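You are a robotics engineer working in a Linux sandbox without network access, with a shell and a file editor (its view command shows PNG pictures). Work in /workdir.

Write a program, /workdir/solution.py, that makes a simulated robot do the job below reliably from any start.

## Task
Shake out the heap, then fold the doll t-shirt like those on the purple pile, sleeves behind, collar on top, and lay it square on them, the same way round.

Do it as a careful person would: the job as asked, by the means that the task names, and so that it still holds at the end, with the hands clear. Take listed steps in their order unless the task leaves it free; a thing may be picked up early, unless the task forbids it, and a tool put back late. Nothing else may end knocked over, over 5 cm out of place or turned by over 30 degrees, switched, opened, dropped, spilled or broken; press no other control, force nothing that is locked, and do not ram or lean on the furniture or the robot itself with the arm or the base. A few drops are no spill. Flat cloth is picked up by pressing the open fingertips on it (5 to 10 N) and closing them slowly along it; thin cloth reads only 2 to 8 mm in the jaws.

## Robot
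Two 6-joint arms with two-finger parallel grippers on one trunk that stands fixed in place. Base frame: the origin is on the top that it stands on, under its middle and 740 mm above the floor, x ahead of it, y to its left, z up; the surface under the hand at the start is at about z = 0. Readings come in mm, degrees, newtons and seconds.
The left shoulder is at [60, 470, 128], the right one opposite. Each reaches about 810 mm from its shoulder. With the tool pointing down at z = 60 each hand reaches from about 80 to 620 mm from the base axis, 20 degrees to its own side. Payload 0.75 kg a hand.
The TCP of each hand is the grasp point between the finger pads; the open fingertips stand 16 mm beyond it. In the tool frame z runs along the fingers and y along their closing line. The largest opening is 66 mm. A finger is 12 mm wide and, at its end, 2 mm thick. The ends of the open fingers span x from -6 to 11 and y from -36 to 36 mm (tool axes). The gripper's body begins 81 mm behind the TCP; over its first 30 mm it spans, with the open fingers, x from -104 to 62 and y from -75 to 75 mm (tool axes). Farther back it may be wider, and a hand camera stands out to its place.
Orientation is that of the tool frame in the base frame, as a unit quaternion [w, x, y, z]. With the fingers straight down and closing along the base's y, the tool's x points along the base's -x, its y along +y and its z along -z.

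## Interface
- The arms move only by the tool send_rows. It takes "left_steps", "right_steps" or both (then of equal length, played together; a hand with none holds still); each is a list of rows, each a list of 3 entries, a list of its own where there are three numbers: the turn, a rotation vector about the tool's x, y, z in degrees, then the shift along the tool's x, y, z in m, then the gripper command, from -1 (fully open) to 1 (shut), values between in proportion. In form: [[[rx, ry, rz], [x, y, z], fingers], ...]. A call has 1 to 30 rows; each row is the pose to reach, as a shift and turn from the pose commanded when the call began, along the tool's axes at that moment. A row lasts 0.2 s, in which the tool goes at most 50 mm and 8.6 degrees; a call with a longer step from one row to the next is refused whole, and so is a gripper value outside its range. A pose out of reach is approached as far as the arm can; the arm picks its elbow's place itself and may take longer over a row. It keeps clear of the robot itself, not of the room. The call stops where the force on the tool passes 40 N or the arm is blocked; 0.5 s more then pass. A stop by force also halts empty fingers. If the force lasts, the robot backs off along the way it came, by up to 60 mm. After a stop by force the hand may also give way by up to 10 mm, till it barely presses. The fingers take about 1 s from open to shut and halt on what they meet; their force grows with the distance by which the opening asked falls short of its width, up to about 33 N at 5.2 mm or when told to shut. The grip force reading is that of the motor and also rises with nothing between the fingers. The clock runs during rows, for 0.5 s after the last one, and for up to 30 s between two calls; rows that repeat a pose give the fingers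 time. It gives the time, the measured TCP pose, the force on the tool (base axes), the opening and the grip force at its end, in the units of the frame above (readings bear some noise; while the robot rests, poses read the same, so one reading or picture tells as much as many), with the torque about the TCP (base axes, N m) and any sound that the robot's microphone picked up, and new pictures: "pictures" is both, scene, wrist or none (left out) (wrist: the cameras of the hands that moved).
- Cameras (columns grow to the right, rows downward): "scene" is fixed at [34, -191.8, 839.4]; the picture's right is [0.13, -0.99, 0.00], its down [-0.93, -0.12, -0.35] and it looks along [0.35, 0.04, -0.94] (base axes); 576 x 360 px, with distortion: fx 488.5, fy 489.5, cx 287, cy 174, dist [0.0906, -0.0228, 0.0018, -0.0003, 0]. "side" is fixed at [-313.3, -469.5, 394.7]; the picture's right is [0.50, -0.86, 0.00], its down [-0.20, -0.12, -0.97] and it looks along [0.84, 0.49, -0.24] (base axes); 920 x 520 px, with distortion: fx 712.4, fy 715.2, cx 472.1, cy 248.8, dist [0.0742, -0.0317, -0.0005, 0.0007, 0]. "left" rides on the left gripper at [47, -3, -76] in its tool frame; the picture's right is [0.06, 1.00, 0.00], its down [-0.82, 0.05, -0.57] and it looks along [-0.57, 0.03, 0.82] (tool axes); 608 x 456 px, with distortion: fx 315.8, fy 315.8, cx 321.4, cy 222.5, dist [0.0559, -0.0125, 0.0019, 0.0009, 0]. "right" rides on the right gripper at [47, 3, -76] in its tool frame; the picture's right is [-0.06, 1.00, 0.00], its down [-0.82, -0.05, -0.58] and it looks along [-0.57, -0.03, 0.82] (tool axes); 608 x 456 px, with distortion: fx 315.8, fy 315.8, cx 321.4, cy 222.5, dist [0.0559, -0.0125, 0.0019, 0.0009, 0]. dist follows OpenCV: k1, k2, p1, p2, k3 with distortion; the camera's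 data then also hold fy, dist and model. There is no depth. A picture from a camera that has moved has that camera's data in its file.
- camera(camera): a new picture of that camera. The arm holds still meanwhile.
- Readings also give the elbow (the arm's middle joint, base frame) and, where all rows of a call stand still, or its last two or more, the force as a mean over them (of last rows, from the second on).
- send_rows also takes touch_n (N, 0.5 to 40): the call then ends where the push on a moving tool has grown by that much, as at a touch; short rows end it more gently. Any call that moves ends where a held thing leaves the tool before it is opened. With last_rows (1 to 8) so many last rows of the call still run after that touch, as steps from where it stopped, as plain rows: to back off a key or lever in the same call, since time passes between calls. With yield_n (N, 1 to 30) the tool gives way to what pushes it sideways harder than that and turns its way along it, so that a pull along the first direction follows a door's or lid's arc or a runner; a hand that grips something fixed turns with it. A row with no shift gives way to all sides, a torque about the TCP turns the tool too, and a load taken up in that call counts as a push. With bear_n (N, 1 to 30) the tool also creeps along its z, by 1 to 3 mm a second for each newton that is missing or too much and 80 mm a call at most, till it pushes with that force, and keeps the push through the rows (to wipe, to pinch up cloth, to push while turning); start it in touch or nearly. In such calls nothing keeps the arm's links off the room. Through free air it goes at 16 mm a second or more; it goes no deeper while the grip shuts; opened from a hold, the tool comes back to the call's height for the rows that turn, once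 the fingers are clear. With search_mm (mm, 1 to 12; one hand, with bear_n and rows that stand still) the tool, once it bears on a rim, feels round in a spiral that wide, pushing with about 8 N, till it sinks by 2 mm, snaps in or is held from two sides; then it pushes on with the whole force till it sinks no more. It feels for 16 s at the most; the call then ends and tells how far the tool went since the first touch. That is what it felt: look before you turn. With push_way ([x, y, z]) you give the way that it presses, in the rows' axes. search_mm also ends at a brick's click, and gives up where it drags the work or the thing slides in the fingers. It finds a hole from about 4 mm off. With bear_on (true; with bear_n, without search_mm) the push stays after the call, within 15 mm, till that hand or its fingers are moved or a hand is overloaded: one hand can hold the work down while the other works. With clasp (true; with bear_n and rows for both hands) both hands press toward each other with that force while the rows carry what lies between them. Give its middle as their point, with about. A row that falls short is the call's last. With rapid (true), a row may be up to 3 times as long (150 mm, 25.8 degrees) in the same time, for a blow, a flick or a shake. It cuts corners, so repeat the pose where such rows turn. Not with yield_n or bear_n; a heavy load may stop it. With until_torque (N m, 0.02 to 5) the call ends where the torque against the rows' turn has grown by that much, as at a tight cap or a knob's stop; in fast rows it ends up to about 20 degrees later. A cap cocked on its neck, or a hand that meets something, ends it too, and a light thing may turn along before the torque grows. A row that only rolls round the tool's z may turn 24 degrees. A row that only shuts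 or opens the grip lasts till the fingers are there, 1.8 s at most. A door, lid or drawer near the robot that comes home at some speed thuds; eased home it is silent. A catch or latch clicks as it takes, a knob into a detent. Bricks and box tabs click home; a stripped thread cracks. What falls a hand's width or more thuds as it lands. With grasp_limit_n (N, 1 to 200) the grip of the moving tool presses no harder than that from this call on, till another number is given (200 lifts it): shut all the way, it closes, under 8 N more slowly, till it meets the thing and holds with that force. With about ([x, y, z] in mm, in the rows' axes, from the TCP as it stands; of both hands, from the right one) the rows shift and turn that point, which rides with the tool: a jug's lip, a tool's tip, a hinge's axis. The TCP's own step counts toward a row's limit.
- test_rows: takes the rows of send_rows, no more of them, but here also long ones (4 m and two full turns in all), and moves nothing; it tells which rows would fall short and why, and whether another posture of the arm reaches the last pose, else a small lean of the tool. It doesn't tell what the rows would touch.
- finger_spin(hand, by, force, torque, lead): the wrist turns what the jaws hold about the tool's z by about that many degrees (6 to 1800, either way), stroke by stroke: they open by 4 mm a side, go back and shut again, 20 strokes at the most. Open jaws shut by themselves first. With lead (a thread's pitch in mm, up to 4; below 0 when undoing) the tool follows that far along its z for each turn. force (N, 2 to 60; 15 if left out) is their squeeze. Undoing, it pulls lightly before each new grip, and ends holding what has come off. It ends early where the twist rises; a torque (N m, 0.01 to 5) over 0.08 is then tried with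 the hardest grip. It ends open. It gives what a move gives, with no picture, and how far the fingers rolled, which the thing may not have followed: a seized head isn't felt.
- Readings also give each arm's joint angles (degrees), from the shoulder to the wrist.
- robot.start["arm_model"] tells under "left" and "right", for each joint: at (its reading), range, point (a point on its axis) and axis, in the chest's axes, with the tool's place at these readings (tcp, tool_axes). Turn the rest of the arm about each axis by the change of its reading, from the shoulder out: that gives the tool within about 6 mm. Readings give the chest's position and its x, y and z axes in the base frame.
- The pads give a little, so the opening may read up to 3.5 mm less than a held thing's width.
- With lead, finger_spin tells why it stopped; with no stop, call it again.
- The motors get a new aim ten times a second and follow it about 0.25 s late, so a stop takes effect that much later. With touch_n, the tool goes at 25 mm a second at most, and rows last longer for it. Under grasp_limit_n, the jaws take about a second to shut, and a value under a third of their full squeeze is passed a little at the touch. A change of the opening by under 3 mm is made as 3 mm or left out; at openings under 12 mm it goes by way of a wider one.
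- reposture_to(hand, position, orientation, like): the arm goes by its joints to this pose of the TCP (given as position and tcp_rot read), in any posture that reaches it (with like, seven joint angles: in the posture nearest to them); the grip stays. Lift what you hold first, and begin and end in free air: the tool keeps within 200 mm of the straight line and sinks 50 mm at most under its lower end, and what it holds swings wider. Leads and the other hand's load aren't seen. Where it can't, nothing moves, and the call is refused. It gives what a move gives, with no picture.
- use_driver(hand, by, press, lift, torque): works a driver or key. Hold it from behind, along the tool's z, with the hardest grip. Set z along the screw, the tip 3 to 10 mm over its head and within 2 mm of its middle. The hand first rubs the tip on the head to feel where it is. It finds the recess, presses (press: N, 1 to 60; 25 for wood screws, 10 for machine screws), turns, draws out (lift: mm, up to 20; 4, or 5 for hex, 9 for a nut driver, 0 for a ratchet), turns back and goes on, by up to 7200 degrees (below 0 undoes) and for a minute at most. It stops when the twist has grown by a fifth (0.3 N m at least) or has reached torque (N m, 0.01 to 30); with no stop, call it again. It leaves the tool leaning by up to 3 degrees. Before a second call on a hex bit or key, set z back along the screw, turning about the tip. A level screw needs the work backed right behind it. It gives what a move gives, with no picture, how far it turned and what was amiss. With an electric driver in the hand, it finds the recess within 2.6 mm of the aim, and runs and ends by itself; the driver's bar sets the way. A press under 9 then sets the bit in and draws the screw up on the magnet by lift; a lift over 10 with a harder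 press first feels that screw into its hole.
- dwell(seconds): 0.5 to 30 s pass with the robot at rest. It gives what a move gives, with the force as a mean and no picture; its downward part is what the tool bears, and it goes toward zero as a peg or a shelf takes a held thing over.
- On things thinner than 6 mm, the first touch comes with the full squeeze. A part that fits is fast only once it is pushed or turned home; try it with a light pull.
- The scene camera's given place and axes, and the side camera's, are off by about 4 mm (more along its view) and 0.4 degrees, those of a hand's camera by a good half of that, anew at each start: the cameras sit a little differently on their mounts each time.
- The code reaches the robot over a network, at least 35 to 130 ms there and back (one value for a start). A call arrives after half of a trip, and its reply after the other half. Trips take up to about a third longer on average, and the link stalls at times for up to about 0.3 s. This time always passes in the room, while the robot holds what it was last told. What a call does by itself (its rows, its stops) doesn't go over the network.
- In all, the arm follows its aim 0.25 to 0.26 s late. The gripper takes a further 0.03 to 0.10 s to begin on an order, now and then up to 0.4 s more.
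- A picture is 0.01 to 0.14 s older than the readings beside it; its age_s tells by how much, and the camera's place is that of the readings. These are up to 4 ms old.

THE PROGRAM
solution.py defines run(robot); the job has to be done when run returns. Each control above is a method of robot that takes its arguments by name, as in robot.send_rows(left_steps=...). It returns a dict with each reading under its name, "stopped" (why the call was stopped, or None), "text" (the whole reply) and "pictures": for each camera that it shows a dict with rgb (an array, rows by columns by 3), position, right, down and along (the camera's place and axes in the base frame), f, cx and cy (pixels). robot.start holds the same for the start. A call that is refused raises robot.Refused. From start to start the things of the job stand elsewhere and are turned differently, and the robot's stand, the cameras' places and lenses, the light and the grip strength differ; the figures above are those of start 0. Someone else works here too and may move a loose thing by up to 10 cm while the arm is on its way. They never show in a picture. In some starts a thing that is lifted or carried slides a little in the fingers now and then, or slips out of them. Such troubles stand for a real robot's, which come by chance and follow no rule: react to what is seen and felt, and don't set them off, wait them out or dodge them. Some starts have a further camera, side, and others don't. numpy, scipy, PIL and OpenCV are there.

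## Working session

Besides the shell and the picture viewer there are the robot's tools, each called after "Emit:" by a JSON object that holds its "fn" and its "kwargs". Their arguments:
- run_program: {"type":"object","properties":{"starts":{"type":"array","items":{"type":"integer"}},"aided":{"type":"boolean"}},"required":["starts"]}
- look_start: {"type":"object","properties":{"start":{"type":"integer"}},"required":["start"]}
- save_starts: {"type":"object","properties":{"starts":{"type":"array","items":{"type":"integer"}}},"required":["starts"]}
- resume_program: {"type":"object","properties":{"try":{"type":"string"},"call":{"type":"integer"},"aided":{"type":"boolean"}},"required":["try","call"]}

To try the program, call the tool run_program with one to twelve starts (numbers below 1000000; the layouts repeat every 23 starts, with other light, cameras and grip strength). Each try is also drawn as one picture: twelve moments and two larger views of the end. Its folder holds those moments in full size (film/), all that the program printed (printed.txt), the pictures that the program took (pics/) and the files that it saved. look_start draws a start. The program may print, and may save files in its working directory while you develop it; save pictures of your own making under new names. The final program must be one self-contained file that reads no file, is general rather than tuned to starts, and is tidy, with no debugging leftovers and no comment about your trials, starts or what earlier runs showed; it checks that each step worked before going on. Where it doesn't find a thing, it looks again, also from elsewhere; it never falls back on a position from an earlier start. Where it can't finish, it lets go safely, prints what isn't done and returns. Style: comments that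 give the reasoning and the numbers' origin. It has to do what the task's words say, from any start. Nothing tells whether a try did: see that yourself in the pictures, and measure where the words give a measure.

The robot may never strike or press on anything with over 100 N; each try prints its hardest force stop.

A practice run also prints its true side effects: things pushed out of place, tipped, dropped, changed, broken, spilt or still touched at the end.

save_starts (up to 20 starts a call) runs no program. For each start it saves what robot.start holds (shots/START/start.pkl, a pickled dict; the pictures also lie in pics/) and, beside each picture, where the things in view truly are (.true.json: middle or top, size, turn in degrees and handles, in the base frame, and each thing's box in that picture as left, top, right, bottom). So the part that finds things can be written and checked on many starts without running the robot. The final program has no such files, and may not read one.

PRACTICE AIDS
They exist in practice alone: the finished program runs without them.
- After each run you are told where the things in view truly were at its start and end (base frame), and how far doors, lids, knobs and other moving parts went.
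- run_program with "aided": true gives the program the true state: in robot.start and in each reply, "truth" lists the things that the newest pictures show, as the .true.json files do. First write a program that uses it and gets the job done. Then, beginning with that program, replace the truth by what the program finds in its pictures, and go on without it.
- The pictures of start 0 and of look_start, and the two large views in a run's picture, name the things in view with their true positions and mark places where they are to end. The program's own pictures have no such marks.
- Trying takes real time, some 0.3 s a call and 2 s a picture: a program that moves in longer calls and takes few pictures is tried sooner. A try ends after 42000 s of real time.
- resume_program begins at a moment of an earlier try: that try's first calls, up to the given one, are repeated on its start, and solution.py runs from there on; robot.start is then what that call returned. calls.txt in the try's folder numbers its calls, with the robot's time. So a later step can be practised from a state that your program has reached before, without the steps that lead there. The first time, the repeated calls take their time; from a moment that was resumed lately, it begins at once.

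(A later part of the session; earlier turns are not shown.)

View /workdir/view/a.png

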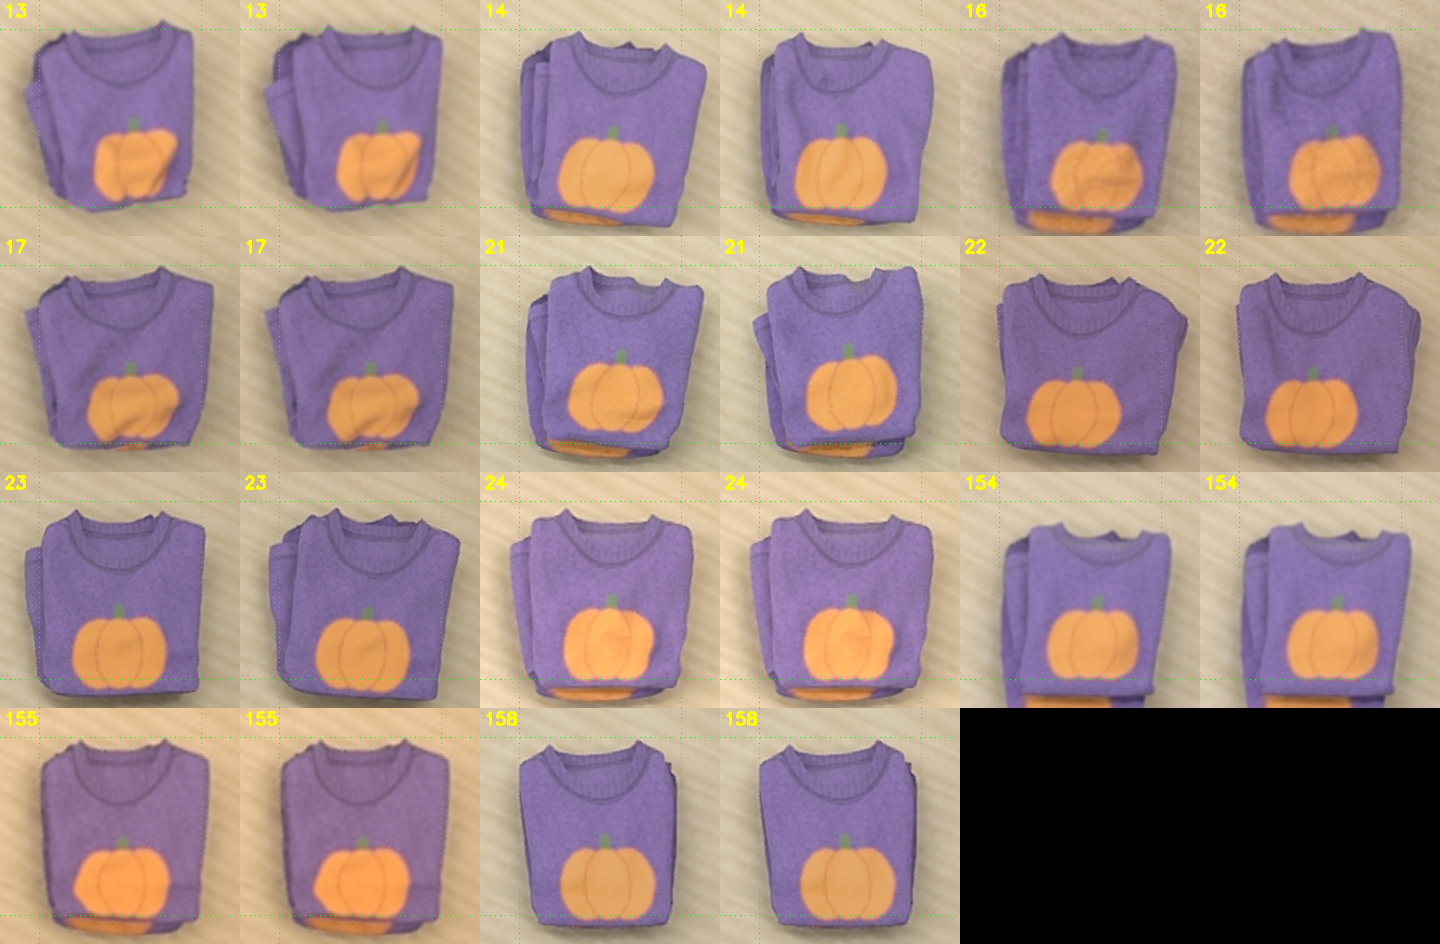

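```bash
cd /workdir && wc -l dev/main.py && sed -n 1,330p dev/main.py
```

```text
1146 dev/main.py
"""Shake out a doll t-shirt, fold it like those on the pile and lay it square on them.

The heap is lifted by its sleeves, shaken, laid face up and smoothed. Both sides are tucked under, which leaves a strip
with the sleeves behind. The strip is then lifted at its waist and drawn over the pile, which halves it, collar on top.
Folds in this cloth spring open unless two hands lead them, and the left hand cannot reach the pile's place, so the
pile is pushed to the strip for that step and pushed back afterwards.

Lengths are in mm and angles in degrees, in the base frame, unless a comment says otherwise.
"""
from collections import namedtuple

import cv2
import numpy as np
from scipy.spatial.transform import Rotation as Rot

#DEBUG


class Halt(Exception):
    """A step did not work."""


class Missed(Halt):
    """A pinch did not find the cloth. Nothing has been lifted, so a new look and another try may do."""


# ---------------------------------------------------------------- geometry
UP = np.array([0.0, 0.0, 1.0])
NIL = np.zeros(2)


def unit(deg):
    return np.array([np.cos(np.radians(deg)), np.sin(np.radians(deg))])


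def heading(v):
    return float(np.degrees(np.arctan2(v[1], v[0])))


def wrap(deg):
    return (deg + 180.0) % 360.0 - 180.0


def at(xy, z):
    return np.array([xy[0], xy[1], float(z)])


def leaning(lean):
    return cv2.Rodrigues(np.radians([lean[1], -lean[0], 0.0]))[0]


class Frame:
    """A place on the table. For a shirt, ahead is the way from hem to collar; its coordinates are (ahead, left)."""

    def __init__(self, origin, angle):
        self.origin, self.angle = np.array(origin, float), wrap(angle)
        self.ahead, self.left = unit(angle), unit(angle + 90.0)

    def place(self, points):
        return self.origin + np.asarray(points, float) @ np.array([self.ahead, self.left])

    def local(self, points):
        return (np.asarray(points, float) - self.origin) @ np.array([self.ahead, self.left]).T

    def toward(self, other, part):
        return Frame(self.origin + part * (other.origin - self.origin), self.angle + part * wrap(other.angle - self.angle))

    def miss(self, other):
        """How far the other frame is off: ahead, to the left and in angle."""
        return np.append(self.local(other.origin), wrap(other.angle - self.angle))


class Pose(namedtuple('Pose', 'tip yaw lean width')):
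    """A hand's pose: the point between the fingertips, the way that its camera faces (across the closing line), the
    tilt from straight down as a vector toward where the fingers point, and the opening."""

    @property
    def axes(self):
        c, s = unit(self.yaw)
        return leaning(self.lean) @ np.array([[-c, -s, 0.0], [-s, c, 0.0], [0.0, 0.0, -1.0]])

    def but(self, **changes):
        return self._replace(**changes)

    def shifted(self, xy, z=0.0):
        return self.but(tip=self.tip + at(xy, z))

    def raised(self, z):
        return self.shifted(NIL, z)

    def toward(self, other, part):
        return Pose(*(a + part * (b - a) for a, b in zip(self[:3], other[:3])), other.width)


# ---------------------------------------------------------------- the arms and their room
HANDS = ('left', 'right')
TIP, WIDEST = 16.0, 66.0  # fingertips beyond the TCP, and the largest opening, as specified
SHOULDER = {'left': np.array([60.0, 470.0, 128.0]), 'right': np.array([60.0, -470.0, 128.0])}
UPPER_ARM, FOREARM, HAND = 306.0, 300.0, 216.0  # link lengths of the arm model; HAND is wrist to fingertips
# Balls (centre in tool axes from the fingertips, radius) that cover fingers, rail, camera, motor and wrist.
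HAND_BALLS = np.array([[0, 0, -20, 18], [0, 20, -60, 25], [0, -20, -60, 25], [0, 48, -108, 30], [0, -48, -108, 30],
                       [0, 0, -115, 42], [52, 0, -92, 18], [-95, 0, -135, 38], [0, 0, -170, 42], [0, 0, -216, 48]], float)
# The workplace's fixtures: its two walls, the foot of the mast at the origin, the right arm's base plate, and the near
# corner of the leaflet, which stands before the back wall at 61 degrees.
BACK_WALL, SIDE_WALL, MAST_FOOT, BASE_PLATE, LEAFLET = 690.0, -630.0, 55.0, 118.0, (490.0, 122.0)


def radial(hand, xy):
    return heading(np.asarray(xy[:2]) - SHOULDER[hand][:2])


def elbow_of(hand, wrist):
    d = wrist - SHOULDER[hand]
    r, span = np.hypot(d[0], d[1]), np.linalg.norm(d)
    cosine = (span ** 2 + UPPER_ARM ** 2 - FOREARM ** 2) / (2 * span * UPPER_ARM)
    rise = np.arctan2(d[2], r) + np.arccos(np.clip(cosine, -1, 1))
    return SHOULDER[hand] + UPPER_ARM * at(d[:2] / r * np.cos(rise), np.sin(rise))


def wrist_angles(hand, pose):
    """The wrist's bend, the tool's roll, and how far the tool dips under the forearm's line."""
    _, closing, along = pose.axes.T
    wrist = pose.tip - HAND * along
    forearm = (wrist - elbow_of(hand, wrist)) / FOREARM
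    dip = along @ np.cross(at(unit(radial(hand, wrist) + 90.0), 0.0), forearm)
    hinge = np.cross(forearm, along)
    return np.degrees([np.arccos(np.clip(along @ forearm, -1, 1)),
                       np.arctan2(np.cross(hinge, closing) @ along, hinge @ closing), np.arcsin(np.clip(dip, -1, 1))])


def strain(hand, pose):
    """0 where the arm takes the pose with ease, else roughly how many mm it is beyond that."""
    axes = pose.axes
    wrist = pose.tip - HAND * axes[:, 2]
    elbow = elbow_of(hand, wrist)
    bend, _, dip = wrist_angles(hand, pose)
    lowest = (pose.tip[2] + HAND_BALLS[3:, :3] @ axes[2] - HAND_BALLS[3:, 3]).min()
    excess = (np.linalg.norm(wrist - SHOULDER[hand]) - 585.0,  # 20 short of the stretched arm
              150.0 - np.linalg.norm((wrist - SHOULDER[hand])[:2]),  # nearer, the hand meets its own arm
              4.0 * (bend - 120.0),  # the wrist's stop
              4.0 * (15.0 - dip),  # near a straight wrist the forearm spins round
              -512.0 - elbow[1], 240.0 - elbow[2],  # the elbow stays off the side wall and over the things on the table
              22.0 - lowest)  # the hand's body stays over the cloth
    return sum(max(0.0, e) for e in excess)


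def eased(hand, pose):
    """The pose, leant toward or away from the shoulder just enough to be in easy reach."""
    least = strain(hand, pose)
    best, outward = pose, unit(radial(hand, pose.tip))
    for extra in sorted(np.arange(-50.0, 76.0, 1.5), key=abs):
        if least == 0:
            break
        option = pose.but(lean=pose.lean + extra * outward)
        excess = strain(hand, option)
        if excess < least:
            least, best = excess, option
    return best


def balls(hand, pose):
    centres = pose.tip + HAND_BALLS[:, :3] @ pose.axes.T
    forearm = np.linspace(centres[-1], elbow_of(hand, centres[-1]), 5)[1:]
    return np.vstack([centres, forearm]), np.append(HAND_BALLS[:, 3], [38.0] * 4)


def clearance(left, right):
    (a, ra), (b, rb) = balls('left', left), balls('right', right)
    return (np.linalg.norm(a[:, None] - b, axis=-1) - ra[:, None] - rb).min()


def room(hand, pose):
    """The gap from hand and forearm to the fixtures. The mast leans backward above its foot."""
    centres, radii = balls(hand, pose)
    x, y, z = centres.T
    mast = np.hypot(x + 0.25 * np.maximum(z - 100.0, 0.0), y) - MAST_FOOT
    leaflet = np.maximum(0.87 * (LEAFLET[0] - x) + 0.49 * z, LEAFLET[1] - y)
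    return (np.min([mast, leaflet, y - SIDE_WALL, BACK_WALL - x], axis=0) - radii).min()


def rows_between(a, b, step, turn):
    ra, rb = a.axes, b.axes
    shift = np.linalg.norm(b.tip - a.tip - TIP * (rb[:, 2] - ra[:, 2]))
    return max(1, int(np.ceil(max(shift / step, np.degrees(Rot.from_matrix(ra.T @ rb).magnitude()) / turn))))


class Arms:
    """Moves the hands through poses. Rows count from the commanded pose, so that pose is tracked here."""

    def __init__(self, robot):
        self.robot = robot
        self.reading = dict(robot.start)
        self.pose = {hand: self.measured(hand) for hand in HANDS}
        self.offset = {hand: NIL for hand in HANDS}  # from a place on the scene camera's map to where the hand finds it

    def width(self, hand):
        return self.reading[hand + '_grip_width']

    def measured(self, hand):
        w, x, y, z = self.reading[hand + '_tcp_rot']
        axes = Rot.from_quat([x, y, z, w]).as_matrix()
        tip = np.array(self.reading[hand + '_position']) + TIP * axes[:, 2]
        lean = np.degrees(np.arccos(np.clip(-axes[2, 2], -1, 1))) * unit(heading(axes[:, 2]))
        yaw = heading(leaning(lean).T @ axes[:, 1]) - 90.0
        return Pose(tip, radial(hand, tip) + wrap(yaw - radial(hand, tip)), lean, self.width(hand))

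    def picture(self, camera):
        reply = self.robot.camera(camera=camera)
        self.reading.update(reply)
        return reply['pictures'][camera]

    def steps(self, hand, poses):
        base = self.pose[hand].axes
        origin = self.pose[hand].tip - TIP * base[:, 2]
        return [[np.degrees(Rot.from_matrix(base.T @ pose.axes).as_rotvec()).tolist(),
                 (base.T @ (pose.tip - TIP * pose.axes[:, 2] - origin) / 1000.0).tolist(),
                 float(np.clip(1.0 - 2.0 * pose.width / WIDEST, -1, 1))] for pose in poses]

    def play(self, rows, **options):
        """Send one pose a row for each hand; False where the robot stopped early."""
        audit(self, rows)
        for first in range(0, len(next(iter(rows.values()))), 30):
            batch = {hand: poses[first:first + 30] for hand, poses in rows.items()}
            try:
                reply = self.robot.send_rows(**{hand + '_steps': self.steps(hand, batch[hand]) for hand in batch}, **options)
            except self.robot.Refused as why:
                raise Halt(f'a move was refused: {why}')
            self.reading.update(reply)
            note(reply)
            cut_short = reply['stopped'] or 'out of reach' in reply['text']
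            for hand, poses in batch.items():
                began, self.pose[hand] = self.pose[hand], poses[-1]
                if cut_short:
                    self.pose[hand] = self.measured(hand).but(width=poses[0].width)
                elif 'bear_n' in options:  # the command has crept along its way to about 7 mm below the touch
                    way = began.axes @ options['push_way']
                    self.pose[hand] = poses[-1].but(tip=poses[-1].tip - way * (self.lag(hand)[2] + 7.0) / way[2])
            if cut_short:
                return False
        return True

    def attempt(self, ways, step=45.0, rest=0, **options):
        """Go through each hand's poses, leg by leg together, at most step mm and 8.4 degrees a row."""
        rows = {hand: [self.pose[hand]] for hand in ways}
        for leg in range(max(len(way) for way in ways.values())):
            start = {hand: rows[hand][-1] for hand in ways}
            goal = {hand: eased(hand, way[min(leg, len(way) - 1)]) for hand, way in ways.items()}
            count = max(max(rows_between(start[hand], goal[hand], 0.95 * step, 7.5),
                            int(abs(goal[hand].yaw - start[hand].yaw) / 7.5)) for hand in ways)
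            for part in np.arange(1, count + 1) / count:
                last = {hand: rows[hand][-1] for hand in ways}
                aim = {hand: eased(hand, start[hand].toward(goal[hand], part)) for hand in ways}
                pieces = max(rows_between(last[hand], aim[hand], step, 8.4) for hand in ways)
                for hand in ways:
                    rows[hand] += [last[hand].toward(aim[hand], (k + 1) / pieces) for k in range(pieces)]
        return self.play({hand: poses[1:] + poses[-1:] * rest for hand, poses in rows.items()}, **options)

    def move(self, ways, **options):
        if not self.attempt(ways, **options):
            raise Halt('a move was stopped: ' + str(self.reading['stopped'] or 'out of reach'))

    def lag(self, hand):
        return self.pose[hand].tip - self.measured(hand).tip

    def allowing(self, ways):
        """The soft joints sag and trail, at full reach by 30 mm: these ways with as much added as the hands are now off."""
        return {hand: [pose.but(tip=pose.tip + np.clip(self.lag(hand), -40, 40)) for pose in way] for hand, way in ways.items()}

    def press(self, rows, force):
        """Play rows while the fingertips bear down on what is under them."""
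        down = np.mean([self.pose[hand].axes.T @ -UP for hand in rows], axis=0)
        return self.play(rows, bear_n=force, push_way=(down / np.linalg.norm(down)).tolist())

    def pinch(self, hands):
        """Gather the cloth under the pressing fingertips: close slowly, with a slight shift that keeps the rows short."""
        parts = [0.0, 0.14, 0.28, 0.42, 0.56, 0.68] + [1.0] * 4
        poses = {hand: self.pose[hand] for hand in hands}
        if not self.press({hand: [pose.shifted((4.0 * part - 2.0) * unit(pose.yaw + 90.0)).but(width=(1 - part) * pose.width)
                                  for part in parts] for hand, pose in poses.items()}, 7.0):
            self.press({hand: [self.pose[hand].but(width=0.0)] * 5 for hand in hands}, 7.0)


# Out of the scene camera's sight of the working area; ALOFT also bares the right side, where the pile lies.
PARK = {'left': Pose(np.array([300.0, 390.0, 190.0]), -20.0, NIL, 44.0),
        'right': Pose(np.array([380.0, -480.0, 190.0]), 0.0, NIL, 44.0)}
ALOFT = Pose(np.array([450.0, -505.0, 360.0]), 0.0, np.array([45.0, 0.0]), WIDEST)


def park(arms, aloft=False):
    """Rise over everything on the table (the full pile is 75 high), then draw aside, the left hand round the leaflet."""
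    ways = {hand: [pose.but(tip=at(pose.tip, max(pose.tip[2], 95.0)))] for hand, pose in arms.pose.items()}
    if arms.pose['left'].tip[0] > LEAFLET[0] - 40.0:
        ways['left'].append(ways['left'][0].but(tip=at(np.array(LEAFLET) - 60.0, 140.0)))
    goals = dict(PARK, right=ALOFT) if aloft else PARK
    arms.move({hand: way + [goals[hand]] for hand, way in ways.items()}, step=48)


# ---------------------------------------------------------------- seeing: pictures become maps of the table
CELL = 2.0
ORIGIN = np.array([0.0, -660.0])
GRID = np.stack(np.meshgrid(np.arange(370) * CELL, np.arange(500) * CELL, indexing='ij'), -1) + ORIGIN
NOTHING = np.zeros(GRID.shape[:2], bool)


def project(picture, points):
    d = points - picture['position']
    depth = d @ picture['along']
    x, y = d @ picture['right'] / np.maximum(depth, 1), d @ picture['down'] / np.maximum(depth, 1)
    k1, k2, p1, p2, k3 = picture.get('dist', np.zeros(5))
    r2 = np.minimum(x * x + y * y, 2.5)  # farther out the lens's polynomial would fold back into the picture
    gain = 1 + r2 * (k1 + r2 * (k2 + r2 * k3))
    u = picture['cx'] + picture['f'] * (x * gain + 2 * p1 * x * y + p2 * (r2 + 2 * x * x))
    v = picture['cy'] + picture.get('fy', picture['f']) * (y * gain + p1 * (r2 + 2 * y * y) + 2 * p2 * x * y)
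    return np.where(depth > 1, u, -1).astype(np.float32), v.astype(np.float32)


class View:
    """What a picture shows of a level plane at this height. Cells that are neither cloth nor wood are unknown."""
    LAYERS = ('purple', 'orange', 'cloth', 'wood')

    def __init__(self, picture, height, offset=NIL, hidden=NOTHING):
        self.camera, self.height = np.array(picture['position']), height
        u, v = project(picture, np.dstack([GRID + offset, np.full(GRID.shape[:2], height)]))
        rgb = cv2.GaussianBlur(picture['rgb'].astype(np.float32), (0, 0), 0.6)
        self.inside = (u >= 0) & (v >= 0) & (u <= rgb.shape[1] - 1) & (v <= rgb.shape[0] - 1)
        # Ratios of colours do not change with shade. log(blue / green) is about 0.5 on the cloth, 0 on the robot,
        # -0.3 on the wood and below -0.5 on the print; log(red / blue) is 0.5 on the wood and over 0.9 on the print.
        tone = np.log(cv2.remap(rgb, u, v, cv2.INTER_LINEAR) + 4.0)
        blue, red, shown = tone[..., 2] - tone[..., 1], tone[..., 0] - tone[..., 1], self.inside & ~hidden
        self.purple = shown & (blue > 0.14) & (red > 0.08)
```

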